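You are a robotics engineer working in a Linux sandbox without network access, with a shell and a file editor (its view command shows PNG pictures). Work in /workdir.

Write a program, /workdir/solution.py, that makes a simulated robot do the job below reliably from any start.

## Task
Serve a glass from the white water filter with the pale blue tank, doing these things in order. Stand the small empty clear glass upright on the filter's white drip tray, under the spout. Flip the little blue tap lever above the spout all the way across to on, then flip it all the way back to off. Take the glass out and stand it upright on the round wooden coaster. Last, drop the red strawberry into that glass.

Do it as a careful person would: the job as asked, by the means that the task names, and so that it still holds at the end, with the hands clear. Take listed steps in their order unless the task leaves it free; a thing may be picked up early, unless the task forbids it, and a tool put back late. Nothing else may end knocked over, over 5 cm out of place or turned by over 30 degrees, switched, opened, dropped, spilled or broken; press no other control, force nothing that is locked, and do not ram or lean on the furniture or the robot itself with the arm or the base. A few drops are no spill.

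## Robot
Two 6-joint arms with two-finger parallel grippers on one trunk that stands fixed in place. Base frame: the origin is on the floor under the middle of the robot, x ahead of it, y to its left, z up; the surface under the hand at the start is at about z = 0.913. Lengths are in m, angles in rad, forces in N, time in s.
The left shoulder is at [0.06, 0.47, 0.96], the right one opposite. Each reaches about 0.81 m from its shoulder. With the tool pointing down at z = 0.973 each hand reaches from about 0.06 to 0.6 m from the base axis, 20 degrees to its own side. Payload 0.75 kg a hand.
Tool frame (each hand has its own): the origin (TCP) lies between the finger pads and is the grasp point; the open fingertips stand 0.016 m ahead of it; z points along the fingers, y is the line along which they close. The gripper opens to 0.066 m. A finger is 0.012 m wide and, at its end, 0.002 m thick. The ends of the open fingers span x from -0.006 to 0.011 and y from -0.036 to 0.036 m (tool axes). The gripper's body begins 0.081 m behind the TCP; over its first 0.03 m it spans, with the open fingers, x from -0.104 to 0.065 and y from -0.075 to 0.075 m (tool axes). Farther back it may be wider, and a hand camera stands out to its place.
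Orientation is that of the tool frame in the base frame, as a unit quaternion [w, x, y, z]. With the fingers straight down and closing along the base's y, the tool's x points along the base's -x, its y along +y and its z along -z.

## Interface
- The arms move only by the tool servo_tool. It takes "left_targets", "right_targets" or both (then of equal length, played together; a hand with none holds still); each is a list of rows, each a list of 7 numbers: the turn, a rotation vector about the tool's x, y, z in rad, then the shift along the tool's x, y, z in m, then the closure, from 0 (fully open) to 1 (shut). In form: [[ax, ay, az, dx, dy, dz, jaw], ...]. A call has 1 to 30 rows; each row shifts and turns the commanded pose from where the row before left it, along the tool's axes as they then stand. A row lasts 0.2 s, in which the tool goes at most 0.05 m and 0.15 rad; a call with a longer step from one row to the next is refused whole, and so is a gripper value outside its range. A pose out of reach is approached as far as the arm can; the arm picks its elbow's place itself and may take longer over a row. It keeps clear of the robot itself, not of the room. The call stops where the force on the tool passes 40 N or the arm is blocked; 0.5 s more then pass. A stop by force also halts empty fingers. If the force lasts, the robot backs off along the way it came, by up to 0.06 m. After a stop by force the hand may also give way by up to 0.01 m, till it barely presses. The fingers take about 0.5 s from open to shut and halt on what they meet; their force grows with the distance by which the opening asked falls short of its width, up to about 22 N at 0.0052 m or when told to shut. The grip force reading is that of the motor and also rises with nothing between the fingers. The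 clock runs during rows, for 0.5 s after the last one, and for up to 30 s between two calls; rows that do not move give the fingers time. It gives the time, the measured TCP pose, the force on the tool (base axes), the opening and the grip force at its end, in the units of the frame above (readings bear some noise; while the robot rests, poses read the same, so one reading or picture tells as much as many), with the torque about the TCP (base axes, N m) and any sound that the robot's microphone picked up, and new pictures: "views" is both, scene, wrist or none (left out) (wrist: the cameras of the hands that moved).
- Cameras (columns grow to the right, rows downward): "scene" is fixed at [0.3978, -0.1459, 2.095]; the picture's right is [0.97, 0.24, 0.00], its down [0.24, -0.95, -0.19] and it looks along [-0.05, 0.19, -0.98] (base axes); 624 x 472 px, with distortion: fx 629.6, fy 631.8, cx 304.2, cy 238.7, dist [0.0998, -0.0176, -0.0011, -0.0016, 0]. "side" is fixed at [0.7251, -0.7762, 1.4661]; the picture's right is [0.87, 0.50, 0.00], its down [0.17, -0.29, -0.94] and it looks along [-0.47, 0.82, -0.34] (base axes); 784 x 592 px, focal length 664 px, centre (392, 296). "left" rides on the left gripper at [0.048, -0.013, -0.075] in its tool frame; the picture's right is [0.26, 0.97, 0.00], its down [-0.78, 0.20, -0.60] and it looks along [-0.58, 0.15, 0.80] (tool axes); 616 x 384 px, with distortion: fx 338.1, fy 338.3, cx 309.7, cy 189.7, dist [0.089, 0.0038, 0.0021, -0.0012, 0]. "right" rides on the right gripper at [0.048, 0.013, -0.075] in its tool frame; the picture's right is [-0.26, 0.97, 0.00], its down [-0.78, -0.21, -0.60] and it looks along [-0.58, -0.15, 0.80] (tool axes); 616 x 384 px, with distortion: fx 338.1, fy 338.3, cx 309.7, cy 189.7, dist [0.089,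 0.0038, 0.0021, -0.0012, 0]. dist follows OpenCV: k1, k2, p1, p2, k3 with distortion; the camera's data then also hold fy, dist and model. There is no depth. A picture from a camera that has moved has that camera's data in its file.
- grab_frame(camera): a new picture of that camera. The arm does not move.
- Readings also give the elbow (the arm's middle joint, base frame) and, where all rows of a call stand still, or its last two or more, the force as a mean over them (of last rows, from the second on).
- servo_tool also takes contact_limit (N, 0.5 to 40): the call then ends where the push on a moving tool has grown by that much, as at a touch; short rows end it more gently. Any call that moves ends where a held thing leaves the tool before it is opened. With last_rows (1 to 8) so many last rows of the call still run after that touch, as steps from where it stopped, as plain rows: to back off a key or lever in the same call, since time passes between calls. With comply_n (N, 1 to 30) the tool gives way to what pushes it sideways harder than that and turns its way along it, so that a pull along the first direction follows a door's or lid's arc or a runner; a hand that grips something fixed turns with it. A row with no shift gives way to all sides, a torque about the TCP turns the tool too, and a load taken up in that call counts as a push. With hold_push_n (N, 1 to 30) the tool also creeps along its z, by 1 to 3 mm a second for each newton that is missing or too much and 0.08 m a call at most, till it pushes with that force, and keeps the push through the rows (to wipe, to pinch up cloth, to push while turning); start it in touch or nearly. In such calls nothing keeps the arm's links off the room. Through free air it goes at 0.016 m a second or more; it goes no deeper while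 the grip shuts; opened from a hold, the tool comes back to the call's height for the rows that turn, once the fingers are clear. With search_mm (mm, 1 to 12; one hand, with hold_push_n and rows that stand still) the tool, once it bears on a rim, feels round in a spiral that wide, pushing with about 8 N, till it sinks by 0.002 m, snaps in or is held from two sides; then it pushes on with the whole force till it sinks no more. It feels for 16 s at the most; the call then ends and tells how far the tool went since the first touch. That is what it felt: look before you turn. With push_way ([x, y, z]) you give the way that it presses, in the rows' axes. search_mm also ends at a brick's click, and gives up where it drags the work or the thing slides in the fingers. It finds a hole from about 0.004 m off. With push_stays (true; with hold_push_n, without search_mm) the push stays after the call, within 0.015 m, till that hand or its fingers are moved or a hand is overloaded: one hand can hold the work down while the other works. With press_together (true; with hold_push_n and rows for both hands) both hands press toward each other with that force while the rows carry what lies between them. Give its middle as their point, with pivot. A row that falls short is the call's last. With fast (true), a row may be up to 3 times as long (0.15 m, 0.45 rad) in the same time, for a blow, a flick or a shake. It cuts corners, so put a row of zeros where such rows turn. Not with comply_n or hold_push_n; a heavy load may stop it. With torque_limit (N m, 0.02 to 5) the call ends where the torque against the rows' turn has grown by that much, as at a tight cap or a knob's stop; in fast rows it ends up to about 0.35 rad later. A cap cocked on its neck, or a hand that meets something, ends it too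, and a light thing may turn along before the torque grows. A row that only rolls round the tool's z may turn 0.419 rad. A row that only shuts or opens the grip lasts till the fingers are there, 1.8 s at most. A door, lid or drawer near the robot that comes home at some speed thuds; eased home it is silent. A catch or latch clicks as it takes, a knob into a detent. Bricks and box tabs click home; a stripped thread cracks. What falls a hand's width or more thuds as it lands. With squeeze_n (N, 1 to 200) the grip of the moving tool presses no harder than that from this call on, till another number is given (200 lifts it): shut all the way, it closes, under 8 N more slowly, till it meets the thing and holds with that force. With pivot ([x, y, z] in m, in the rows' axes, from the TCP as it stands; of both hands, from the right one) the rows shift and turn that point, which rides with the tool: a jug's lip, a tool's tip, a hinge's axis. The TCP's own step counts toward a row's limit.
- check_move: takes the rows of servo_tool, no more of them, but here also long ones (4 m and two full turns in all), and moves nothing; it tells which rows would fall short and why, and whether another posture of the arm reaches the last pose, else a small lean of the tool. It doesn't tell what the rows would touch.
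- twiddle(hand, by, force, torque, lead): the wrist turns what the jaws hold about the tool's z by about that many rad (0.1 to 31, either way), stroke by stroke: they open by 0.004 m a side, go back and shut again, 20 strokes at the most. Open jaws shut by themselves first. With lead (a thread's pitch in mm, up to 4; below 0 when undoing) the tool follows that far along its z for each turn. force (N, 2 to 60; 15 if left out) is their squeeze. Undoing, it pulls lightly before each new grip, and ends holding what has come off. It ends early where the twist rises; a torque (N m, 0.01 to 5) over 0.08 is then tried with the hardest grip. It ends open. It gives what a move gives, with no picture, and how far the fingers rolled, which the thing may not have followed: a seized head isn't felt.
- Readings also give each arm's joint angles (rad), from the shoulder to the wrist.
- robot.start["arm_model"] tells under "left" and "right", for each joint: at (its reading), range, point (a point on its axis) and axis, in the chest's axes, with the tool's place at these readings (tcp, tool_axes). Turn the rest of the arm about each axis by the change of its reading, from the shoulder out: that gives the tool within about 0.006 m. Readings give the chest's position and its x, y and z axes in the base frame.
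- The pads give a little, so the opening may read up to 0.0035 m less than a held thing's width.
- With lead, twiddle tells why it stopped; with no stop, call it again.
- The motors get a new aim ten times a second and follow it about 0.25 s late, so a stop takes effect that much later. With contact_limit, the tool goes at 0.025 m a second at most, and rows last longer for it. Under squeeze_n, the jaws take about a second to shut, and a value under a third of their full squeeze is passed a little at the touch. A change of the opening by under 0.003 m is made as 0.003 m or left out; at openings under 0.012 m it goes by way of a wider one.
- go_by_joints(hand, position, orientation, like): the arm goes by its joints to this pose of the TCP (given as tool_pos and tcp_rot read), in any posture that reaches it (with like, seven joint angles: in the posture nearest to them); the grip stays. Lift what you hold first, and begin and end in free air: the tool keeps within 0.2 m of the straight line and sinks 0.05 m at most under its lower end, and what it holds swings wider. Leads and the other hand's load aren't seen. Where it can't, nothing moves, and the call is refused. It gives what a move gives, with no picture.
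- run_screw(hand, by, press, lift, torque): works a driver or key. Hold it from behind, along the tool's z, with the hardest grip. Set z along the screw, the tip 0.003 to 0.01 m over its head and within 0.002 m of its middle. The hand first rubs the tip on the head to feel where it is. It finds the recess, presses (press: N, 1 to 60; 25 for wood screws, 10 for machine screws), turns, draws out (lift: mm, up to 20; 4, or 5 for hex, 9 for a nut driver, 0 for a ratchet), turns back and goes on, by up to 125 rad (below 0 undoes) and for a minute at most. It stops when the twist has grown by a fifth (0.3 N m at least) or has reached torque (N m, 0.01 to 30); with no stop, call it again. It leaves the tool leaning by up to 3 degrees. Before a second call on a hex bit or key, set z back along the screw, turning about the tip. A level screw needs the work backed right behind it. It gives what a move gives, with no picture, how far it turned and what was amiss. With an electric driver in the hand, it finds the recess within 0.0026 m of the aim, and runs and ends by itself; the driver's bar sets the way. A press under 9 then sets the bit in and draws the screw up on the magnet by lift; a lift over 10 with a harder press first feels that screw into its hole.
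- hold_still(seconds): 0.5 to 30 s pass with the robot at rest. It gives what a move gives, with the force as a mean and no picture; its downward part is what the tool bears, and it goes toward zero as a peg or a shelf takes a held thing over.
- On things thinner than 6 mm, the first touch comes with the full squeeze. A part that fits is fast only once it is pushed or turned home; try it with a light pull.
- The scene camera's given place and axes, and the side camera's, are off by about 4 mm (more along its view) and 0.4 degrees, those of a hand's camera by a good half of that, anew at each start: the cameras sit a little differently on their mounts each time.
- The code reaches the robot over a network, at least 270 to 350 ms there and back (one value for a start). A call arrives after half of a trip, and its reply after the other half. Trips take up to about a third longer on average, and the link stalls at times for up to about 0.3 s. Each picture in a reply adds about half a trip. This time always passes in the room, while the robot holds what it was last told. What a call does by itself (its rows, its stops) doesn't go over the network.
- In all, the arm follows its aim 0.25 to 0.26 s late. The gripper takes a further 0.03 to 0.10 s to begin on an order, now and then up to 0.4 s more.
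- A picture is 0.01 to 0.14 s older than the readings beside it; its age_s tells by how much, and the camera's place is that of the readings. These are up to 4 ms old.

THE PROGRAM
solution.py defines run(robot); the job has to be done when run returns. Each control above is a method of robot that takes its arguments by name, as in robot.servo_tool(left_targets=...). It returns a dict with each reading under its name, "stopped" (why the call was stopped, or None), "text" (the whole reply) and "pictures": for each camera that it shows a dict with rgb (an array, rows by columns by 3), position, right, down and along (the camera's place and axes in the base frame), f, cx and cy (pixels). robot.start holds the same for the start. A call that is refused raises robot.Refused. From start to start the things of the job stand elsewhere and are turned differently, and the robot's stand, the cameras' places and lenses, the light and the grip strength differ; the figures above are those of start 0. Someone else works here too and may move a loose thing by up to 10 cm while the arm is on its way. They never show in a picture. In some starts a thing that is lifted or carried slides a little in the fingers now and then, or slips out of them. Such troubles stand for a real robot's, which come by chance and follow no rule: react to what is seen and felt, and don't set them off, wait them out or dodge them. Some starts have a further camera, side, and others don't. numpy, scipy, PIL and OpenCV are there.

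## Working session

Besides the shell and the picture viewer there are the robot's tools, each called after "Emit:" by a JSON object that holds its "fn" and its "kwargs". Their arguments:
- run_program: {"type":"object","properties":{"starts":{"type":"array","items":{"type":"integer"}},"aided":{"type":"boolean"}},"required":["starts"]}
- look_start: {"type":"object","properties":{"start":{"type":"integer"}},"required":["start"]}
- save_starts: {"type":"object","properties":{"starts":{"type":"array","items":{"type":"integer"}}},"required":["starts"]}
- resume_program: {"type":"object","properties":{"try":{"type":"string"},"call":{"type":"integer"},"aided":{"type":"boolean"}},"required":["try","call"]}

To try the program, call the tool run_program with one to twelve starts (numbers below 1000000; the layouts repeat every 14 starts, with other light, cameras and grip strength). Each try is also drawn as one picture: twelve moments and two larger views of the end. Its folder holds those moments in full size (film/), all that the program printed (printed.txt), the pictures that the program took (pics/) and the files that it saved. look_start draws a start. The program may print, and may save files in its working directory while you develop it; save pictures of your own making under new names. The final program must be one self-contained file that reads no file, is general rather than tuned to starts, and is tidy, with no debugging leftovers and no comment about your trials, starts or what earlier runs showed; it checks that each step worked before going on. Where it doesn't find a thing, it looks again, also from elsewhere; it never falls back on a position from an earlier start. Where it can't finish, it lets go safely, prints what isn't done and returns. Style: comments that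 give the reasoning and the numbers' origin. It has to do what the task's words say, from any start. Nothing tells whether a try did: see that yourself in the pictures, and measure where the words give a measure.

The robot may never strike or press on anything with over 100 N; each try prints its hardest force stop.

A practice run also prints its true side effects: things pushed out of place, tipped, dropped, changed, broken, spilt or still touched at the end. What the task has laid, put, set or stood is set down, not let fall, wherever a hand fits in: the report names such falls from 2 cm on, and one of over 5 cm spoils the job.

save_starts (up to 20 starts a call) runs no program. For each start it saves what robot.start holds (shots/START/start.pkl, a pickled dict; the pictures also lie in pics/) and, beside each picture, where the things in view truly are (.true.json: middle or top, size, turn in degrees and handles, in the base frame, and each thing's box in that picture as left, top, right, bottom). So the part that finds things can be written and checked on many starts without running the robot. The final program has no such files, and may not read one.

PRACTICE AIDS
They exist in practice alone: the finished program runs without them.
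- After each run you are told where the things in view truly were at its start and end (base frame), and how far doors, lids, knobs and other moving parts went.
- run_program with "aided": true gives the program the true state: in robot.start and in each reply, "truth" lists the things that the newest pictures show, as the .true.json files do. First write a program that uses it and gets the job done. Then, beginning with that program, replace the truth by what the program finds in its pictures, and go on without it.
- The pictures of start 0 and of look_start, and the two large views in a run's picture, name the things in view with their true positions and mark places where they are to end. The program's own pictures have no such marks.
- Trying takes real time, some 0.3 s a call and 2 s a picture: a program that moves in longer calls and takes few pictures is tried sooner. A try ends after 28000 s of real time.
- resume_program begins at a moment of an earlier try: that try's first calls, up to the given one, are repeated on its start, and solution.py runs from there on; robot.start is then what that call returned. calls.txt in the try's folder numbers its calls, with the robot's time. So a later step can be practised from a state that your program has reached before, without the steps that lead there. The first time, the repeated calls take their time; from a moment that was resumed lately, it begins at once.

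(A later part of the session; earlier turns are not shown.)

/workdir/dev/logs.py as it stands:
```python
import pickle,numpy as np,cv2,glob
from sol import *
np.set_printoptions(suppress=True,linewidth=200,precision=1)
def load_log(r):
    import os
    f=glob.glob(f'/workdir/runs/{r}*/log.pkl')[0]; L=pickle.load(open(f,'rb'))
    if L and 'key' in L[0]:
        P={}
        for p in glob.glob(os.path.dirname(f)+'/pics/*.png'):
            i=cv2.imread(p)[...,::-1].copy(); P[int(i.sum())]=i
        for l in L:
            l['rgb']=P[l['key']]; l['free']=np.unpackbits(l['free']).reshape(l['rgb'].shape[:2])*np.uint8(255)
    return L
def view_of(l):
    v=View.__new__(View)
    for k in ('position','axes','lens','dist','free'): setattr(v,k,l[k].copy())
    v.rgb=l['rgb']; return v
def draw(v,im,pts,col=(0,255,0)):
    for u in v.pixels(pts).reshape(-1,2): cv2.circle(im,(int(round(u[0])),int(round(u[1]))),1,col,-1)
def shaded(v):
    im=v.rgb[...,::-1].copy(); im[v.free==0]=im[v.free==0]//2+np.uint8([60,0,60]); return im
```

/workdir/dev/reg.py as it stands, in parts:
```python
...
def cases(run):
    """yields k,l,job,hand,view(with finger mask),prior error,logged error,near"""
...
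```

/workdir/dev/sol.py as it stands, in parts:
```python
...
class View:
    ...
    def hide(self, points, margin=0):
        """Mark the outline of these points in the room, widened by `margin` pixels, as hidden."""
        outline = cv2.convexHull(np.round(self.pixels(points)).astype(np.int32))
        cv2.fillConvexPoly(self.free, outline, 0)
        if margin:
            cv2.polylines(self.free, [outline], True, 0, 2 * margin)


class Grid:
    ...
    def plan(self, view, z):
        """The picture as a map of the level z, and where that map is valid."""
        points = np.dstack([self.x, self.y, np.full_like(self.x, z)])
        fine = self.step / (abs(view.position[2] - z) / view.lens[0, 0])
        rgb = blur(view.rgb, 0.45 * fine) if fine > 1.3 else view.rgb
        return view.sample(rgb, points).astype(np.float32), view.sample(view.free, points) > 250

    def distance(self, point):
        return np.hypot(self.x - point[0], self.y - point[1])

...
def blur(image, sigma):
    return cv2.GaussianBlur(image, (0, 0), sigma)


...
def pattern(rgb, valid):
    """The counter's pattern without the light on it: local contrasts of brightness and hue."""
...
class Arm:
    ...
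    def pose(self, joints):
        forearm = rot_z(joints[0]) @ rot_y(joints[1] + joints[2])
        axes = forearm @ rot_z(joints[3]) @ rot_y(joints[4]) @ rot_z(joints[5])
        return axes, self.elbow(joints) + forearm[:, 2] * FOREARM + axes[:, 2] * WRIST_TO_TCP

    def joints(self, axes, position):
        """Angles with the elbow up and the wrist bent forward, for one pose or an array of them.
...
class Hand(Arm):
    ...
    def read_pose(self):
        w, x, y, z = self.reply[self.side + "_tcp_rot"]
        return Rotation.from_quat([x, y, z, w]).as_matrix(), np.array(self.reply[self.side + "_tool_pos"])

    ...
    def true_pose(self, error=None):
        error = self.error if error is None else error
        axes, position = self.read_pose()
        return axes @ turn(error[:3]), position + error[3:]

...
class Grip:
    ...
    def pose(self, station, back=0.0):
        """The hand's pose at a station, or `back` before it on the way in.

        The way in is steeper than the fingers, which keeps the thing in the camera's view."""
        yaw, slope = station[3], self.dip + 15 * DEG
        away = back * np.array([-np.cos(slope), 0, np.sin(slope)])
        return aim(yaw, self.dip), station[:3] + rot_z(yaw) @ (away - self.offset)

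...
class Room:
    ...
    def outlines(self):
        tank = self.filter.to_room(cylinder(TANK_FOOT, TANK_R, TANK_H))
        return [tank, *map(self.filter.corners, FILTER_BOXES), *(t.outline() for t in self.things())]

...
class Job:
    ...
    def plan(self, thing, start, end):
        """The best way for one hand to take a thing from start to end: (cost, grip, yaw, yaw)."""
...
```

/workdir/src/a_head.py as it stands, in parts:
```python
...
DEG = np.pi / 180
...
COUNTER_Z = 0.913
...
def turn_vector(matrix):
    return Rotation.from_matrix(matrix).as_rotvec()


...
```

View /workdir/pics/a.png

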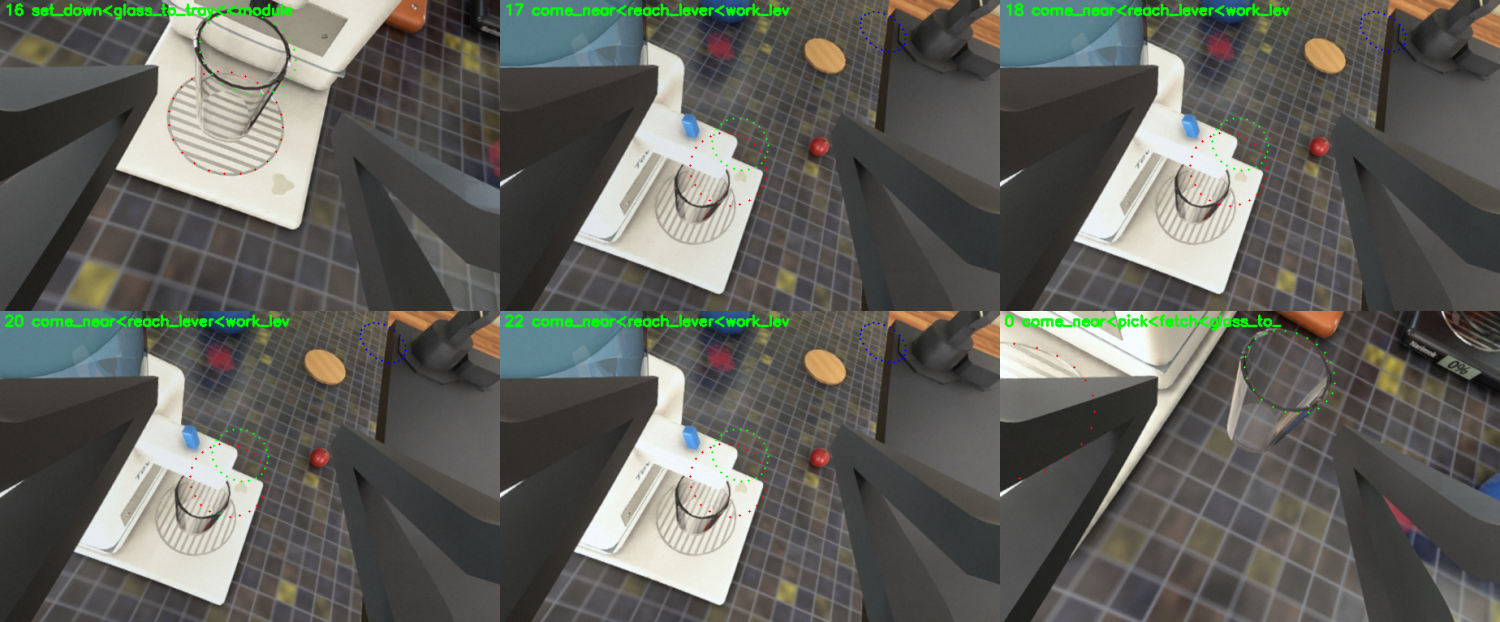

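```bash
cd /workdir/dev && cat > t_jo.py <<'EOF'
from reg import *
import sys
for run in sys.argv[1:]:
    last={}
    for k,l,j,h,v,e,near in cases(run):
        if 'NOMATCH' in [x for x in open(f'/workdir/runs/{run}/trace.txt') if x.startswith(f'#{k} ')][0]: continue
        Ar,pr=h.read_pose(); q=h.joints(Ar,pr); A,p=l['pose']; dq=h.joints(A,p)-q
        if l['side'] in last and not near:
            q0,dq0,e0=last[l['side']]
            A1,p1=h.pose(q+dq0); A2,p2=h.true_pose(e0)
            f=lambda A1,p1:f'{np.linalg.norm(turn_vector(A1@A.T))/DEG:4.1f}deg {np.linalg.norm(p1-p)*1e3:4.0f}mm'
            print(run,k,l['side'][0],'dq',dq/DEG,'joint',f(A1,p1),' tool',f(A2,p2),' zero',f(Ar,pr),'q',np.round(q/DEG))
        elif not near: print(run,k,l['side'][0],'dq',dq/DEG, 'q',np.round(q/DEG))
        last[l['side']]=q,dq,e
EOF
python3 t_jo.py 015_start4 015_start8 015_start9 015_start11 015_start12 015_start13 015_start7 012_start1 012_start2 012_start5 012_start6
```

```text
015_start4 0 r dq [ 0.5 -2.6  3.2  0.4 -0.4  2.2] q [ 58.  10.  95. -63.  56. -91.]
015_start4 18 l dq [-1.1 -1.1  1.2 -0.3 -1.7  1.7] q [ -20.    6.   77.  -49.   62. -120.]
015_start4 26 r dq [ 0.5 -2.7  4.  -1.7 -1.2  4.3] joint  0.3deg    1mm  tool  0.2deg    0mm  zero  2.2deg   13mm q [  59.   21.   77.  -36.   30. -140.]
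015_start4 47 r dq [ 1.2 -2.2  3.2  1.1 -0.4  3.4] joint  1.8deg   18mm  tool  0.2deg    3mm  zero  1.9deg   15mm q [ 78.  18.  77. -39.  98. -75.]
015_start8 0 l dq [ 1.2 -0.1  0.4  0.9  0.   2.2] q [-70.  11.  93.  62.  48.  97.]
015_start8 3 l dq [ 1.2  0.2 -0.2  0.2  0.4  2.8] joint  0.3deg    1mm  tool  0.4deg    1mm  zero  2.7deg   13mm q [-67.  20.  82.  58.  47. 102.]
015_start8 20 l dq [ 0.8  2.  -2.8  1.   2.5  1. ] joint  2.5deg    7mm  tool  3.1deg    6mm  zero  2.3deg    9mm q [ -11.    5.   79.  -53.   69. -116.]
015_start8 28 l dq [ 1.5  0.2 -0.1  0.9 -0.1  2.4] joint  2.4deg    7mm  tool  2.9deg    6mm  zero  2.6deg   13mm q [-63.   2. 103.  65.  60.  88.]
015_start8 48 r dq [-1.8  0.9 -1.8  1.7  1.   2. ] q [ 79.  22.  71. -39.  88. -89.]
015_start9 0 r dq [-1.2 -0.3  0.4  2.2 -0.5 -4.9] q [  50.   13.   87.  -49.   45. -115.]
015_start9 3 l dq [ 1.   0.6 -1.  -3.6  0.8  1.7] q [-57.  21.  79.  35.  26. 139.]
015_start9 22 l dq [ 0.7  1.7 -2.3 -1.   1.8 -1.3] joint  2.6deg    8mm  tool  2.1deg    6mm  zero  2.0deg    6mm q [ -12.    5.   78.  -54.   68. -112.]
015_start9 30 l dq [ 1.2  0.2 -0.1 -0.8 -0.4 -0.4] joint  1.9deg    5mm  tool  2.3deg    7mm  zero  1.7deg    8mm q [-63.   3. 102.  62.  60.  92.]
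015_start9 49 r dq [-0.7 -0.8  1.1  1.4 -0.9 -4. ] joint  1.2deg    0mm  tool  1.0deg    4mm  zero  3.3deg    4mm q [  80.   22.   72.  -37.   69. -109.]
015_start11 0 l dq [ 0.1 -1.8  3.2  0.9 -3.2  2.4] q [-70.  24.  75.  53.  44. 112.]
015_start11 18 l dq [ 1.  -0.5  1.  -0.7 -1.2  4.2] joint  1.6deg    2mm  tool  3.7deg   10mm  zero  3.4deg   10mm q [ -16.   17.   61.  -48.   65. -125.]
015_start11 26 l dq [ 0.9 -0.7  1.1 -0.6 -1.3  4. ] joint  0.2deg    1mm  tool  0.2deg    1mm  zero  3.5deg    9mm q [ -14.   18.   68.  -56.   65. -116.]
015_start11 33 l dq [ 0.2 -1.8  2.9  0.4 -3.   2.7] joint  1.7deg    6mm  tool  4.0deg    9mm  zero  4.3deg    1mm q [-61.  23.  73.  59.  70.  92.]
015_start11 51 r dq [-0.5  2.4 -4.2  1.3  1.2 -2.5] q [ 75.  28.  64. -54.  86. -91.]
015_start11 68 r dq [-0.6  1.5 -2.4  2.   0.4 -1.5] joint  0.7deg    4mm  tool  0.8deg    3mm  zero  1.9deg    8mm q [ 74.   6.  94. -42.  79. -89.]
015_start12 0 r dq [-1.4  1.8 -2.9  3.2  0.5 -4.3] q [  42.   20.   70.  -28.   55. -138.]
015_start12 3 r dq [-1.6  1.2 -1.8  3.1 -0.1 -4.4] joint  0.6deg    4mm  tool  0.5deg    2mm  zero  2.0deg    9mm q [  48.    3.   94.  -36.   51. -126.]
015_start12 20 l dq [ 2.8 -0.6  0.5 -2.5  0.2  5.4] q [-73.  28.  69.  60.  73.  93.]
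015_start12 36 l dq [ 2.4  3.6 -5.7 -2.7  4.3  3.2] joint  4.7deg   13mm  tool  5.7deg   15mm  zero  3.8deg   18mm q [ -11.   15.   65.  -55.   71. -118.]
015_start12 44 l dq [ 3.1  0.3 -0.6 -2.9  0.3  6. ] joint  4.1deg    8mm  tool  6.2deg   16mm  zero  4.8deg   25mm q [-59.  17.  83.  59.  69.  90.]
015_start12 60 r dq [-1.   2.7 -4.6  2.   1.6 -1.3] joint  2.2deg    6mm  tool  4.2deg   13mm  zero  2.7deg   16mm q [ 26.  26.  68.  54.  66. 104.]
015_start12 79 r dq [-1.3  1.1 -1.6  2.1 -0.1 -3.9] joint  0.9deg   13mm  tool  4.4deg   15mm  zero  3.4deg    8mm q [ 67.  24.  68. -37.  92. -82.]
015_start13 0 l dq [ 1.  -1.7  2.5 -1.2  0.4  2.1] q [-81.  17.  86.  57.  43. 106.]
015_start13 19 l dq [ 2.3  0.3 -0.3 -2.9  2.7  3.3] joint  2.7deg    4mm  tool  3.9deg   11mm  zero  1.9deg   13mm q [ -25.   11.   69.  -48.   59. -125.]
015_start13 27 r dq [ 0.8  2.7 -4.1 -1.   2.4 -2.8] q [  62.   18.   81.  -50.   37. -119.]
015_start13 48 r dq [ 0.1  2.6 -4.1 -1.6  2.3 -2.5] joint  0.6deg    7mm  tool  1.8deg    3mm  zero  2.9deg   13mm q [ 79.  11.  88. -38.  78. -92.]
015_start7 0 l dq [ 2.7  1.8 -3.1 -4.8  2.9  0.4] q [-55.  21.  80.  61.  64.  93.]
012_start1 0 l dq [ 0.2 -1.8  2.6 -3.6 -0.4 -0.6] q [-65.  28.  68.  60.  83.  88.]
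012_start1 17 l dq [ 2.2 -1.5  1.8 -4.2  0.5  1.4] joint  1.0deg   13mm  tool  7.1deg   20mm  zero  3.8deg   14mm q [   9.   -8.   92.  -59.   71. -106.]
012_start1 25 l dq [-0.  -1.9  1.8 -3.8  0.2  0. ] joint  2.1deg   15mm  tool  6.8deg   19mm  zero  3.7deg   16mm q [-51. -13. 118.  59.  57.  94.]
012_start1 46 r dq [ 1.  -0.7  1.1  0.  -0.6  2.1] q [  79.   26.   64.  -32.   65. -124.]
012_start1 62 l dq [ 0.3 -2.1  1.9 -3.2 -0.5  0.4] joint  0.9deg    5mm  tool  2.2deg    7mm  zero  3.0deg   12mm q [-40. -15. 104.  40.  53. 127.]
012_start1 63 l dq [ 0.8 -2.4  3.3 -4.1 -1.5  1.2] joint  0.8deg    5mm  tool  5.4deg   16mm  zero  3.8deg   13mm q [ -35.   18.   65.  -42.   68. -118.]
012_start1 64 r dq [ 1.2 -1.3  1.6  0.3 -0.2  1.9] joint  1.0deg    3mm  tool  0.8deg    1mm  zero  1.3deg    9mm q [ 64.   5.  82. -49.  88. -97.]
012_start1 65 l dq [-0.4 -1.8  1.6 -2.9 -0.1 -0.1] joint  0.9deg    9mm  tool  5.7deg   16mm  zero  3.0deg   14mm q [-56. -13. 102.  36.  61. 125.]
012_start1 66 r dq [ 0.8 -1.7  2.3  0.6 -0.6  2. ] joint  0.2deg    3mm  tool  0.2deg    2mm  zero  1.2deg    8mm q [ 49.   8.  79. -49. 108. -82.]
012_start1 67 l dq [ 2.6 -1.6  1.9 -4.1  0.4  1.6] joint  2.0deg   15mm  tool  6.9deg   16mm  zero  4.3deg   12mm q [ 18. -10.  99. -51.  87. -90.]
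012_start1 68 l dq [ 0.4 -2.1  1.9 -3.5 -0.4  0.9] joint  2.5deg   15mm  tool  6.7deg   15mm  zero  3.0deg   12mm q [-36. -14. 102.  30.  55. 135.]
012_start1 69 l dq [ 0.8 -2.3  3.3 -4.2 -1.6  1.3] joint  1.1deg    5mm  tool  5.4deg   15mm  zero  3.9deg   13mm q [ -35.   17.   66.  -42.   67. -118.]
012_start1 70 r dq [ 1.2 -1.3  1.6  0.3 -0.3  1.6] joint  0.4deg    3mm  tool  0.3deg    2mm  zero  1.2deg    9mm q [ 65.   5.  82. -50.  89. -97.]
012_start1 71 l dq [-0.2 -1.8  1.5 -3.1  0.2 -0.2] joint  1.2deg    9mm  tool  5.9deg   16mm  zero  3.2deg   13mm q [-56. -13. 102.  36.  61. 126.]
012_start1 72 r dq [ 0.8 -1.8  2.4  0.6 -0.6  1.9] joint  0.3deg    3mm  tool  0.2deg    2mm  zero  1.1deg    8mm q [ 48.   8.  78. -49. 108. -82.]
012_start1 73 l dq [ 2.6 -1.5  1.8 -4.1  0.5  1.5] joint  1.9deg   15mm  tool  7.1deg   16mm  zero  4.3deg   12mm q [ 18. -10.  99. -51.  87. -90.]
012_start1 74 l dq [ 0.5 -2.1  1.9 -3.5 -0.5  0.4] joint  2.4deg   15mm  tool  6.8deg   15mm  zero  3.3deg   12mm q [-36. -14. 103.  30.  55. 135.]
012_start1 75 l dq [ 0.8 -2.4  3.4 -4.2 -1.7  1.3] joint  0.8deg    5mm  tool  5.5deg   15mm  zero  3.9deg   13mm q [ -35.   18.   65.  -42.   68. -117.]
012_start1 76 r dq [ 1.2 -1.2  1.6  0.3 -0.1  1.7] joint  0.3deg    3mm  tool  0.1deg    2mm  zero  1.1deg    9mm q [ 65.   5.  82. -50.  89. -96.]
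012_start1 77 l dq [-0.3 -1.8  1.6 -3.   0.1 -0.2] joint  1.1deg    9mm  tool  5.9deg   17mm  zero  3.1deg   14mm q [-56. -14. 102.  36.  61. 126.]
012_start1 78 r dq [ 0.8 -1.7  2.2  0.6 -0.5  1.8] joint  0.3deg    3mm  tool  0.1deg    2mm  zero  1.1deg    8mm q [ 49.   8.  79. -49. 108. -82.]
012_start1 79 l dq [ 2.5 -1.6  1.8 -4.   0.4  1.6] joint  1.9deg   15mm  tool  6.9deg   16mm  zero  4.2deg   12mm q [ 17. -10.  99. -51.  87. -90.]
012_start1 80 l dq [ 0.3 -2.1  2.  -3.2 -0.4  0.1] joint  2.3deg   15mm  tool  6.6deg   15mm  zero  3.2deg   12mm q [-36. -14. 102.  30.  55. 135.]
012_start1 81 l dq [ 0.9 -2.4  3.3 -4.2 -1.5  1.3] joint  0.9deg    5mm  tool  5.3deg   15mm  zero  3.9deg   13mm q [ -35.   18.   65.  -42.   68. -118.]
012_start1 82 r dq [ 1.2 -1.3  1.6  0.3 -0.2  1.8] joint  0.3deg    3mm  tool  0.2deg    2mm  zero  1.2deg   10mm q [ 64.   5.  82. -50.  89. -97.]
012_start1 83 l dq [-0.2 -1.8  1.5 -3.2  0.1 -0. ] joint  1.0deg    9mm  tool  5.9deg   16mm  zero  3.3deg   13mm q [-56. -13. 102.  36.  61. 126.]
012_start1 84 r dq [ 0.8 -1.7  2.3  0.6 -0.5  1.8] joint  0.3deg    3mm  tool  0.2deg    2mm  zero  1.1deg    8mm q [ 49.   8.  79. -49. 108. -82.]
012_start1 85 l dq [ 2.5 -1.5  1.8 -4.   0.4  1.3] joint  1.8deg   15mm  tool  7.0deg   16mm  zero  4.2deg   11mm q [ 18. -10.  99. -51.  87. -90.]
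012_start1 86 l dq [ 0.4 -2.2  2.  -3.5 -0.5  0.4] joint  2.4deg   15mm  tool  6.7deg   15mm  zero  3.3deg   12mm q [-36. -14. 102.  30.  55. 135.]
012_start1 87 l dq [ 0.8 -2.4  3.3 -4.2 -1.6  1.3] joint  0.7deg    6mm  tool  5.5deg   15mm  zero  3.9deg   13mm q [ -35.   17.   66.  -42.   67. -117.]
012_start1 88 r dq [ 1.2 -1.2  1.5  0.3 -0.1  1.8] joint  0.3deg    3mm  tool  0.2deg    2mm  zero  1.2deg    9mm q [ 65.   5.  82. -50.  89. -97.]
012_start1 89 l dq [-0.3 -1.8  1.4 -3.2  0.2 -0. ] joint  1.0deg   10mm  tool  6.0deg   16mm  zero  3.3deg   13mm q [-56. -14. 103.  36.  61. 126.]
012_start1 90 r dq [ 0.8 -1.7  2.2  0.5 -0.5  1.8] joint  0.2deg    3mm  tool  0.2deg    2mm  zero  1.1deg    8mm q [ 49.   8.  79. -49. 108. -82.]
012_start1 91 l dq [ 2.5 -1.5  1.7 -4.   0.5  1.5] joint  1.8deg   15mm  tool  7.0deg   16mm  zero  4.2deg   12mm q [ 18. -10.  99. -51.  87. -90.]
012_start2 0 r dq [-1.   0.3 -0.6 -1.1  1.8  1. ] q [  9.   2. 106.  65.  56.  87.]
012_start2 18 l dq [-1.  -0.3  0.5  0.  -1.7 -3.7] q [ -27.   -1.   86.  -36.   46. -137.]
012_start2 26 r dq [-0.2 -1.1  1.9 -0.6 -0.5 -0.2] joint  1.2deg    4mm  tool  1.1deg    3mm  zero  0.8deg    7mm q [  60.   20.   78.  -39.   30. -134.]
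012_start2 49 r dq [-0.1 -1.3  1.7 -0.5 -0.3  0.3] joint  0.7deg    9mm  tool  0.5deg    4mm  zero  0.4deg    7mm q [ 71.   3.  98. -40.  71. -98.]
012_start2 66 l dq [-0.7  0.6 -0.9 -0.3  0.1 -3.1] joint  1.6deg    4mm  tool  1.7deg    3mm  zero  3.1deg    8mm q [-58.  16.  68.  42.  72. 121.]
012_start2 67 l dq [-0.5  0.6 -1.1 -0.7 -0.2 -3. ] joint  0.4deg    1mm  tool  0.5deg    1mm  zero  3.4deg    9mm q [-64.  10.  78.  33.  55. 139.]
012_start2 68 r dq [-0.1 -1.1  1.2 -0.6 -0.   0. ] joint  1.8deg   11mm  tool  0.9deg    5mm  zero  0.6deg    7mm q [ 66.   5.  83. -49.  89. -95.]
012_start2 69 l dq [-0.9 -0.5  0.7 -0.8 -1.6 -3.3] joint  0.8deg    5mm  tool  2.0deg    3mm  zero  3.1deg    8mm q [ -7.   1.  88. -49.  85. -93.]
012_start2 70 r dq [-0.7 -1.1  0.9 -0.5 -0.3 -0.8] joint  0.3deg    3mm  tool  0.2deg    2mm  zero  0.5deg    9mm q [ 52.  -7.  96. -49.  92. -89.]
012_start2 71 l dq [-0.8 -1.4  1.5 -0.8 -1.5 -3.2] joint  0.1deg    4mm  tool  0.2deg    2mm  zero  3.0deg    7mm q [ 19. -10.  99. -48.  91. -88.]
012_start2 72 l dq [-0.7  0.7 -1.2 -0.3  0.1 -2.8] joint  1.4deg    6mm  tool  1.9deg    2mm  zero  2.8deg    9mm q [-58.  15.  69.  41.  71. 120.]
012_start2 73 l dq [-0.5  0.7 -1.2 -0.9 -0.2 -2.7] joint  0.6deg    1mm  tool  0.6deg    1mm  zero  3.3deg    9mm q [-64.  10.  79.  33.  55. 138.]
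012_start2 74 r dq [-0.1 -1.1  1.4 -0.6 -0.1  0.2] joint  0.3deg    4mm  tool  0.3deg    2mm  zero  0.6deg    7mm q [ 66.   5.  83. -49.  89. -94.]
012_start2 75 l dq [-0.9 -0.4  0.7 -0.9 -1.7 -3.2] joint  1.1deg    5mm  tool  2.1deg    3mm  zero  3.1deg    8mm q [ -7.   1.  88. -49.  85. -93.]
012_start2 76 r dq [-0.6 -1.1  0.9 -0.6 -0.2 -0.5] joint  0.1deg    3mm  tool  0.1deg    2mm  zero  0.6deg    8mm q [ 52.  -7.  96. -49.  93. -89.]
012_start2 77 l dq [-0.7 -1.4  1.6 -0.9 -1.5 -3. ] joint  0.1deg    5mm  tool  0.3deg    2mm  zero  3.0deg    7mm q [ 19. -10.  99. -48.  91. -88.]
012_start2 78 l dq [-0.7  0.6 -1.1 -0.4 -0.2 -2.9] joint  1.1deg    7mm  tool  2.2deg    2mm  zero  3.1deg    9mm q [-58.  15.  68.  42.  72. 120.]
012_start2 79 l dq [-0.6  0.7 -1.3 -0.6  0.1 -2.9] joint  0.3deg    1mm  tool  0.3deg    1mm  zero  3.2deg    9mm q [-64.  10.  78.  33.  55. 139.]
012_start2 80 r dq [-0.2 -1.1  1.4 -0.6  0.   0.2] joint  0.2deg    4mm  tool  0.3deg    1mm  zero  0.7deg    8mm q [ 66.   5.  83. -49.  89. -95.]
012_start2 81 l dq [-0.9 -0.7  0.9 -0.9 -1.7 -3.2] joint  1.2deg    5mm  tool  1.9deg    2mm  zero  3.1deg    8mm q [ -7.   1.  88. -49.  85. -93.]
012_start2 82 r dq [-0.6 -1.   0.9 -0.6 -0.2 -0.4] joint  0.1deg    3mm  tool  0.2deg    1mm  zero  0.6deg    8mm q [ 52.  -7.  96. -49.  93. -89.]
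012_start2 83 l dq [-0.8 -1.4  1.5 -0.8 -1.5 -3. ] joint  0.2deg    4mm  tool  0.3deg    1mm  zero  2.8deg    8mm q [ 19. -10.  98. -48.  91. -89.]
012_start2 84 l dq [-0.7  0.6 -0.9 -0.3  0.1 -3.2] joint  1.4deg    6mm  tool  1.9deg    2mm  zero  3.1deg    9mm q [-58.  15.  69.  41.  71. 120.]
012_start2 85 l dq [-0.5  0.8 -1.3 -0.7 -0.1 -2.8] joint  0.2deg    2mm  tool  0.3deg    1mm  zero  3.3deg    9mm q [-64.  10.  78.  33.  55. 138.]
012_start2 86 r dq [-0.2 -1.1  1.4 -0.6 -0.1 -0. ] joint  0.2deg    3mm  tool  0.2deg    1mm  zero  0.6deg    7mm q [ 65.   5.  83. -48.  89. -95.]
012_start2 87 l dq [-0.9 -0.7  0.9 -0.9 -1.7 -3.1] joint  1.1deg    5mm  tool  2.0deg    2mm  zero  3.1deg    8mm q [ -7.   1.  88. -49.  85. -93.]
012_start2 88 r dq [-0.9 -1.2  0.9 -0.3 -0.3 -0.7] joint  0.3deg    4mm  tool  0.3deg    2mm  zero  0.5deg    9mm q [ 52. -14. 103. -48.  85. -96.]
012_start2 89 l dq [-0.8 -1.4  1.6 -0.8 -1.6 -3.4] joint  0.3deg    4mm  tool  0.3deg    1mm  zero  3.2deg    7mm q [ 19. -10.  99. -48.  91. -88.]
012_start2 90 l dq [-0.7  0.6 -1.2 -0.5  0.1 -3. ] joint  1.2deg    6mm  tool  2.1deg    2mm  zero  3.2deg    9mm q [-58.  15.  69.  42.  72. 120.]
012_start2 91 l dq [-0.6  0.8 -1.3 -0.4  0.1 -3.1] joint  0.2deg    2mm  tool  0.4deg    1mm  zero  3.2deg    9mm q [-64.   9.  79.  33.  55. 138.]
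012_start2 92 r dq [-0.2 -1.2  1.4 -0.6 -0.1  0.1] joint  0.3deg    5mm  tool  0.2deg    2mm  zero  0.7deg    8mm q [ 66.   5.  82. -49.  89. -95.]
012_start2 93 l dq [-0.9 -0.8  1.  -1.  -1.8 -3.1] joint  1.3deg    5mm  tool  1.9deg    2mm  zero  3.1deg    8mm q [ -7.   1.  88. -49.  85. -93.]
012_start2 94 r dq [-0.6 -1.   0.9 -0.7 -0.1 -0.5] joint  0.1deg    3mm  tool  0.1deg    1mm  zero  0.7deg    8mm q [ 52.  -7.  96. -49.  92. -89.]
012_start2 95 l dq [-0.8 -1.3  1.4 -0.8 -1.6 -3.1] joint  0.2deg    3mm  tool  0.3deg    1mm  zero  3.0deg    7mm q [ 19. -10.  98. -48.  91. -88.]
012_start5 0 l dq [-0.1  1.  -1.4  1.3  0.9 -2. ] q [ -40.   19.   83.  -51.   34. -118.]
012_start5 22 l dq [-0.5  0.7 -0.9  0.5  0.3 -1. ] joint  0.2deg    1mm  tool  0.3deg    1mm  zero  0.7deg    4mm q [  -9.   -7.   93.  -49.   57. -119.]
012_start5 30 l dq [ 0.2  0.7 -0.7 -0.4  0.2  0.3] joint  1.1deg    5mm  tool  1.0deg    2mm  zero  0.4deg    3mm q [-58.  -7. 113.  64.  55.  92.]
012_start5 46 r dq [ 1.5 -1.6  2.2 -2.8 -3.4 -2. ] q [ 35.  18.  80.  49.  51. 113.]
012_start5 64 r dq [ 1.9 -1.1  1.4 -3.3 -2.2 -0.4] joint  0.9deg   11mm  tool  7.6deg   22mm  zero  5.2deg   16mm q [  75.   18.   77.  -41.   69. -102.]
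012_start5 80 l dq [-0.2  0.7 -0.8  0.1  0.5 -0. ] joint  0.5deg    2mm  tool  0.2deg    2mm  zero  0.3deg    3mm q [-50.  -2.  91.  42.  62. 119.]
012_start5 81 l dq [-0.2  1.2 -1.6  0.3  0.9 -1.1] joint  0.8deg    1mm  tool  1.2deg    2mm  zero  1.0deg    4mm q [ -35.   16.   67.  -42.   70. -120.]
012_start5 82 r dq [ 2.  -1.4  1.2 -3.  -1.7 -0.9] joint  0.6deg    3mm  tool  2.6deg    3mm  zero  5.0deg   13mm q [ 63.   4.  84. -46.  89. -93.]
012_start5 83 l dq [-0.4  0.8 -0.7  0.1  0.4 -0.9] joint  0.1deg    4mm  tool  0.1deg    1mm  zero  0.9deg    4mm q [ -18.  -18.  107.  -37.   57. -126.]
012_start5 84 r dq [ 1.8 -1.7  1.1 -2.9 -1.5 -1.7] joint  0.3deg    3mm  tool  0.4deg    4mm  zero  5.0deg   11mm q [ 49. -14. 103. -46.  86. -95.]
012_start5 85 l dq [-0.6  0.3 -0.3 -0.2 -0.1 -1. ] joint  0.5deg    3mm  tool  0.6deg    2mm  zero  0.7deg    4mm q [ 19. -11. 100. -50.  90. -91.]
012_start5 86 l dq [-0.2  0.7 -0.8  0.   0.2  0.4] joint  1.4deg    4mm  tool  1.2deg    1mm  zero  0.5deg    4mm q [-50.  -1.  90.  42.  63. 120.]
012_start5 87 l dq [-0.2  1.3 -1.7  0.3  0.9 -1. ] joint  1.2deg    1mm  tool  1.3deg    2mm  zero  0.9deg    4mm q [ -35.   16.   67.  -42.   70. -120.]
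012_start5 88 r dq [ 2.1 -1.3  1.2 -3.2 -1.6 -1. ] joint  0.3deg    4mm  tool  0.4deg    5mm  zero  5.1deg   13mm q [ 64.   5.  83. -46.  91. -93.]
012_start5 89 l dq [-0.4  0.8 -0.6  0.   0.3 -0.9] joint  0.3deg    4mm  tool  0.3deg    1mm  zero  1.0deg    4mm q [ -18.  -18.  107.  -37.   56. -126.]
012_start5 90 r dq [ 1.9 -1.6  1.1 -3.  -1.4 -1.4] joint  0.2deg    3mm  tool  0.3deg    5mm  zero  5.0deg   11mm q [ 49. -14. 103. -46.  86. -95.]
012_start5 91 l dq [-0.7  0.4 -0.4 -0.1 -0.  -1.2] joint  0.2deg    3mm  tool  0.4deg    2mm  zero  0.9deg    4mm q [ 19. -11. 100. -50.  90. -91.]
012_start5 92 l dq [-0.1  0.7 -0.7  0.   0.3  0.1] joint  1.2deg    5mm  tool  1.1deg    1mm  zero  0.2deg    3mm q [-50.  -1.  90.  41.  63. 120.]
012_start5 93 l dq [-0.2  1.3 -1.5  0.2  0.9 -0.9] joint  1.0deg    2mm  tool  1.2deg    3mm  zero  1.0deg    5mm q [ -35.   16.   67.  -42.   70. -120.]
012_start5 94 r dq [ 2.  -1.3  1.2 -3.1 -1.8 -1.1] joint  0.2deg    4mm  tool  0.4deg    4mm  zero  5.1deg   13mm q [ 64.   5.  82. -46.  91. -93.]
012_start5 95 l dq [-0.4  0.8 -0.7  0.1  0.4 -1. ] joint  0.2deg    3mm  tool  0.2deg    3mm  zero  1.0deg    4mm q [ -18.  -18.  107.  -37.   57. -126.]
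012_start5 96 r dq [ 1.8 -1.7  1.2 -3.  -1.5 -1.5] joint  0.2deg    4mm  tool  0.4deg    5mm  zero  5.0deg   11mm q [ 49. -14. 103. -46.  86. -96.]
012_start5 97 l dq [-0.7  0.4 -0.4 -0.1 -0.1 -1.2] joint  0.4deg    2mm  tool  0.5deg    2mm  zero  0.9deg    4mm q [ 19. -11. 100. -50.  90. -90.]
012_start5 98 l dq [-0.1  0.7 -0.8 -0.1  0.4  0.1] joint  1.3deg    5mm  tool  1.1deg    1mm  zero  0.3deg    3mm q [-50.  -1.  90.  41.  63. 120.]
012_start5 99 l dq [-0.2  1.1 -1.6  0.2  0.9 -1. ] joint  0.8deg    1mm  tool  1.0deg    1mm  zero  0.9deg    4mm q [ -35.   16.   67.  -42.   70. -120.]
012_start5 100 r dq [ 2.  -1.3  1.3 -3.2 -1.7 -0.8] joint  0.2deg    4mm  tool  0.5deg    4mm  zero  5.0deg   13mm q [ 64.   5.  82. -46.  91. -93.]
012_start5 101 l dq [-0.5  0.8 -0.8  0.3  0.3 -1.4] joint  0.4deg    4mm  tool  0.4deg    1mm  zero  1.1deg    4mm q [ -18.  -18.  107.  -37.   57. -126.]
012_start5 102 r dq [ 1.9 -1.6  1.1 -3.  -1.4 -1.5] joint  0.2deg    3mm  tool  0.5deg    4mm  zero  5.0deg   11mm q [ 49. -14. 103. -46.  86. -96.]
012_start5 103 l dq [-0.7  0.4 -0.4 -0.2  0.1 -1.2] joint  0.6deg    3mm  tool  0.6deg    1mm  zero  1.0deg    4mm q [ 19. -11. 100. -50.  90. -90.]
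012_start5 104 l dq [-0.1  0.8 -0.9 -0.   0.5  0.1] joint  1.2deg    5mm  tool  1.3deg    2mm  zero  0.4deg    3mm q [-50.  -1.  90.  41.  64. 120.]
012_start5 105 l dq [-0.2  1.2 -1.4  0.2  0.7 -1. ] joint  0.9deg    2mm  tool  1.1deg    2mm  zero  0.9deg    5mm q [ -35.   17.   67.  -42.   70. -120.]
012_start5 106 r dq [ 2.1 -1.4  1.3 -3.2 -1.7 -1. ] joint  0.2deg    3mm  tool  0.4deg    4mm  zero  5.1deg   13mm q [ 64.   5.  83. -46.  91. -93.]
012_start5 107 l dq [-0.5  0.7 -0.6  0.3  0.2 -1.1] joint  0.1deg    3mm  tool  0.1deg    2mm  zero  0.8deg    4mm q [ -18.  -18.  107.  -38.   57. -126.]
012_start5 108 r dq [ 1.8 -1.5  1.1 -3.  -1.3 -1.6] joint  0.3deg    3mm  tool  0.5deg    5mm  zero  5.0deg   11mm q [ 49. -14. 103. -46.  85. -95.]
012_start5 109 l dq [-0.7  0.4 -0.4 -0.1 -0.  -1.1] joint  0.5deg    3mm  tool  0.5deg    1mm  zero  0.9deg    4mm q [ 19. -11. 100. -50.  90. -91.]
012_start6 0 r dq [-1.1  1.6 -2.7  1.3  2.3 -1.2] q [ 68.  21.  76. -55.  86. -86.]
012_start6 13 l dq [ 1.4 -1.3  1.7 -1.7 -0.9  4.5] q [-72.  23.  77.  55.  45. 110.]
012_start6 31 l dq [ 2.2  0.9 -1.3 -2.7  2.3  5.5] joint  2.6deg    6mm  tool  2.6deg    6mm  zero  3.1deg   11mm q [ -25.   -2.   86.  -40.   46. -136.]
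012_start6 41 r dq [-0.7  1.9 -3.4 -1.   2.5  2.9] joint  2.0deg    6mm  tool  4.3deg    9mm  zero  2.0deg    8mm q [ 41.  23.  79.  62.  33. 109.]
012_start6 62 r dq [-1.3  1.8 -3.   1.6  2.7 -1.2] joint  2.5deg   22mm  tool  4.7deg   15mm  zero  2.9deg    9mm q [  73.   27.   64.  -36.   80. -104.]
012_start6 80 l dq [ 1.6 -1.   1.  -2.  -0.7  5.2] joint  2.9deg    8mm  tool  2.1deg    5mm  zero  3.8deg   11mm q [-59.  16.  68.  43.  74. 114.]
012_start6 81 l dq [ 1.6 -1.1  1.1 -2.6 -0.5  5.7] joint  0.6deg    2mm  tool  0.5deg    0mm  zero  3.4deg   11mm q [-66.  12.  76.  35.  55. 130.]
012_start6 82 r dq [-1.3  1.5 -2.1  1.3  2.1 -0.8] joint  0.6deg    6mm  tool  1.3deg    2mm  zero  3.0deg    6mm q [ 67.   3.  86. -51.  87. -95.]
012_start6 83 l dq [ 1.8  1.5 -2.1 -1.8  2.2  4.4] joint  2.5deg    8mm  tool  3.0deg    7mm  zero  4.3deg   12mm q [ -9.   7.  80. -51.  93. -95.]
012_start6 84 r dq [-1.2  1.3 -1.9  1.6  1.9 -0.7] joint  0.3deg    2mm  tool  0.1deg    3mm  zero  3.0deg    4mm q [ 53. -10.  99. -51.  91. -89.]
012_start6 85 l dq [ 1.5  2.  -2.4 -1.4  1.8  4.7] joint  0.5deg    4mm  tool  0.4deg    1mm  zero  4.1deg   12mm q [ 16. -13. 102. -47.  88. -97.]
012_start6 86 l dq [ 1.6 -0.9  0.7 -2.  -0.5  5.5] joint  2.3deg   10mm  tool  2.7deg    7mm  zero  4.0deg   11mm q [-59.  16.  69.  42.  73. 112.]
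012_start6 87 l dq [ 1.6 -1.1  1.  -2.7 -0.4  5.9] joint  0.6deg    3mm  tool  0.6deg    0mm  zero  3.5deg   11mm q [-66.  12.  76.  35.  55. 129.]
012_start6 88 r dq [-1.2  1.5 -2.1  1.3  2.1 -0.9] joint  0.4deg    1mm  tool  0.2deg    3mm  zero  2.9deg    6mm q [ 66.   2.  86. -50.  86. -94.]
012_start6 89 l dq [ 1.7  1.5 -2.2 -1.7  2.3  4.3] joint  2.7deg    8mm  tool  3.0deg    7mm  zero  4.3deg   12mm q [ -9.   7.  80. -51.  92. -95.]
012_start6 90 r dq [-1.2  1.3 -1.8  1.6  1.8 -1. ] joint  0.4deg    2mm  tool  0.4deg    3mm  zero  3.0deg    4mm q [ 53. -10.  99. -51.  91. -88.]
012_start6 91 l dq [ 1.5  2.2 -2.5 -1.4  1.9  4.4] joint  0.3deg    5mm  tool  0.4deg    2mm  zero  3.9deg   12mm q [ 16. -13. 102. -48.  87. -97.]
012_start6 92 l dq [ 1.6 -0.8  0.6 -1.9 -0.5  5.5] joint  2.5deg   10mm  tool  2.6deg    7mm  zero  3.9deg   10mm q [-59.  16.  69.  42.  73. 113.]
012_start6 93 l dq [ 1.7 -1.1  1.2 -2.6 -0.6  5.8] joint  0.6deg    3mm  tool  0.6deg    1mm  zero  3.5deg   11mm q [-66.  11.  77.  35.  55. 130.]
012_start6 94 r dq [-1.2  1.5 -2.2  1.4  2.  -1. ] joint  0.2deg    1mm  tool  0.2deg    3mm  zero  2.8deg    6mm q [ 66.   2.  86. -51.  86. -94.]
012_start6 95 l dq [ 1.6  1.4 -2.2 -1.5  2.2  4.2] joint  2.7deg    6mm  tool  2.7deg    7mm  zero  4.2deg   11mm q [ -9.   7.  80. -51.  92. -95.]
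012_start6 96 r dq [-1.2  1.5 -1.8  1.6  1.8 -0.8] joint  0.1deg    2mm  tool  0.2deg    3mm  zero  3.0deg    4mm q [ 53. -10.  99. -51.  91. -88.]
012_start6 97 l dq [ 1.7  2.1 -2.3 -1.8  1.8  4.7] joint  0.3deg    5mm  tool  0.4deg    2mm  zero  4.1deg   12mm q [ 16. -13. 102. -48.  88. -97.]
012_start6 98 l dq [ 1.7 -0.8  0.8 -2.1 -0.5  5.4] joint  2.4deg   11mm  tool  3.2deg    8mm  zero  3.9deg   11mm q [-59.  15.  68.  41.  73. 113.]
012_start6 99 l dq [ 1.6 -1.2  1.2 -2.6 -0.6  5.7] joint  0.5deg    3mm  tool  0.6deg    0mm  zero  3.5deg   11mm q [-66.  12.  76.  35.  55. 130.]
012_start6 100 r dq [-1.2  1.4 -2.   1.3  1.9 -0.8] joint  0.3deg    2mm  tool  0.4deg    3mm  zero  2.7deg    6mm q [ 66.   2.  86. -50.  87. -94.]
012_start6 101 l dq [ 1.7  1.6 -2.3 -1.7  2.2  4.3] joint  2.6deg    7mm  tool  2.9deg    7mm  zero  4.2deg   12mm q [ -9.   7.  80. -51.  93. -95.]
012_start6 102 r dq [-1.3  1.4 -1.8  1.4  1.9 -0.8] joint  0.2deg    1mm  tool  0.4deg    3mm  zero  3.0deg    4mm q [ 53. -10.  99. -51.  91. -88.]
012_start6 103 l dq [ 1.6  2.  -2.3 -1.5  1.8  4.8] joint  0.3deg    4mm  tool  0.2deg    1mm  zero  4.2deg   12mm q [ 16. -13. 102. -48.  87. -97.]
012_start6 104 l dq [ 1.7 -0.8  0.7 -2.2 -0.6  5.5] joint  2.3deg   10mm  tool  3.0deg    7mm  zero  4.0deg   10mm q [-59.  16.  69.  42.  73. 113.]
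012_start6 105 l dq [ 1.6 -1.1  1.  -2.6 -0.4  5.7] joint  0.4deg    2mm  tool  0.7deg    1mm  zero  3.4deg   10mm q [-66.  12.  77.  35.  55. 130.]
012_start6 106 r dq [-1.2  1.5 -2.3  1.4  2.2 -1.2] joint  0.2deg    2mm  tool  0.2deg    3mm  zero  2.9deg    6mm q [ 66.   2.  87. -50.  86. -94.]
012_start6 107 l dq [ 1.7  1.6 -2.3 -1.7  2.3  4.3] joint  2.7deg    8mm  tool  2.9deg    6mm  zero  4.3deg   11mm q [ -9.   7.  80. -51.  92. -95.]
012_start6 108 r dq [-1.2  1.3 -1.8  1.5  1.8 -0.7] joint  0.4deg    2mm  tool  0.2deg    3mm  zero  2.9deg    4mm q [ 53. -10.  99. -51.  91. -88.]
012_start6 109 l dq [ 1.5  2.1 -2.5 -1.4  1.9  4.5] joint  0.3deg    4mm  tool  0.4deg    1mm  zero  4.0deg   12mm q [ 16. -13. 102. -48.  87. -97.]
```

```bash
cd /workdir && cd dev && cat > t_ag.py <<'EOF'
from reg import *
import sys
def agreement(c,view,outlines,sig=2.5):
    free=view.free.copy()
    for o in outlines: view.hide(o,4)
    g=c.grid; rgb,valid=g.plan(view,COUNTER_Z); view.free=free
    reach=max(2.2*(view.position[2]-COUNTER_Z),.3)
    valid&=c.valid&(g.distance(view.position)<reach)&(c.edge_gap>0)&(c.clutter_gap>0)
    a=blur(pattern(rgb,valid),sig)[valid]; b=blur(c.pattern*valid[...,None],sig)[valid]
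    return (a*b).sum()/np.sqrt((a*a).sum()*(b*b).sum()+1e-9),valid.sum()
for run in sys.argv[1:]:
    out=[]; rs=[]; ws=[]
    for k,l,j,h,v,e,near in cases(run):
        if k>70: break
        c=j.room.counter; O=j.room.outlines(); r,n=agreement(c,v,O); p=v.position.copy(); w=[]
        for d in ((.024,0),(-.024,0),(0,.024),(0,-.024)):
            v.position=p+np.r_[d,0]; w.append(agreement(c,v,O)[0])
        rs.append(r); ws.append(max(w))
        if r<.5 or max(w)>.3: out.append(f'{k}:{r:.2f}/{max(w):.2f}(n{n} z{p[2]*100-91.3:.0f})')
    print(run,f'{np.median(rs):.2f} {np.median(ws):.2f}',*out)
EOF
python3 t_ag.py 015_start4 015_start8 015_start10 015_start11 015_start7 | cut -c1-900
```

```text
015_start4 0.67 0.15 8:0.47/0.28(n3222 z16) 10:0.72/0.32(n2586 z17) 11:0.40/0.27(n3523 z17) 12:0.47/0.08(n5875 z17) 35:0.47/0.15(n6600 z17) 36:0.45/0.08(n6553 z17) 37:0.38/0.15(n4508 z17) 47:0.41/0.10(n10221 z22)
015_start8 0.77 0.17 15:0.78/0.30(n7685 z17) 17:0.76/0.32(n3060 z17) 32:0.78/0.36(n7038 z18) 34:0.78/0.83(n3831 z16) 35:0.78/0.55(n3939 z16) 36:0.77/0.77(n3463 z17)
015_start10 0.62 0.12 6:0.45/0.12(n9158 z19) 7:0.42/0.11(n6673 z17) 8:0.34/0.14(n5181 z16) 9:0.28/0.13(n3639 z15) 10:0.25/0.08(n2670 z14) 11:0.28/0.09(n2525 z14) 12:0.25/0.05(n2485 z14) 13:0.31/0.09(n4015 z16) 17:0.53/0.72(n1443 z17) 27:0.15/0.49(n19708 z27) 28:0.13/0.72(n21424 z29) 29:0.16/0.63(n21861 z28) 30:0.47/0.12(n30350 z36) 31:0.45/0.09(n29311 z35)
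015_start11 0.78 0.16 11:0.83/0.34(n7826 z18) 14:0.80/0.37(n2396 z17) 15:0.81/0.84(n3082 z16) 16:0.74/0.81(n3530 z16) 25:0.47/0.07(n24637 z35) 26:0.49/0.10(n23739 z33) 34:0.46/0.15(n13552 z23) 35:0.41/0.20(n9767 z21) 36:0.35/0.13(n6606 z19) 37:0.43/0.38(n4636 z18) 38:0.55/0.75(n3479 z17) 68:0.14/0.02(n13374 z22) 69:0.27/0.11(n9257 z19) 70:0.35/0.07(n6332 z16)
015_start7 0.53 0.15 1:0.48/0.11(n15062 z21) 2:0.48/0.14(n12589 z19) 3:0.49/0.15(n10528 z17) 6:0.68/0.31(n5341 z14) 12:0.23/0.13(n4263 z17) 14:0.64/0.35(n1266 z16) 15:0.22/0.36(n1084 z15) 17:0.01/0.03(n36340 z35) 18:0.01/0.03(n36340 z35) 19:0.01/0.04(n36340 z35) 20:0.01/0.04(n36340 z35) 21:0.01/0.04(n36340 z35) 22:0.01/0.04(n36340 z35)
```

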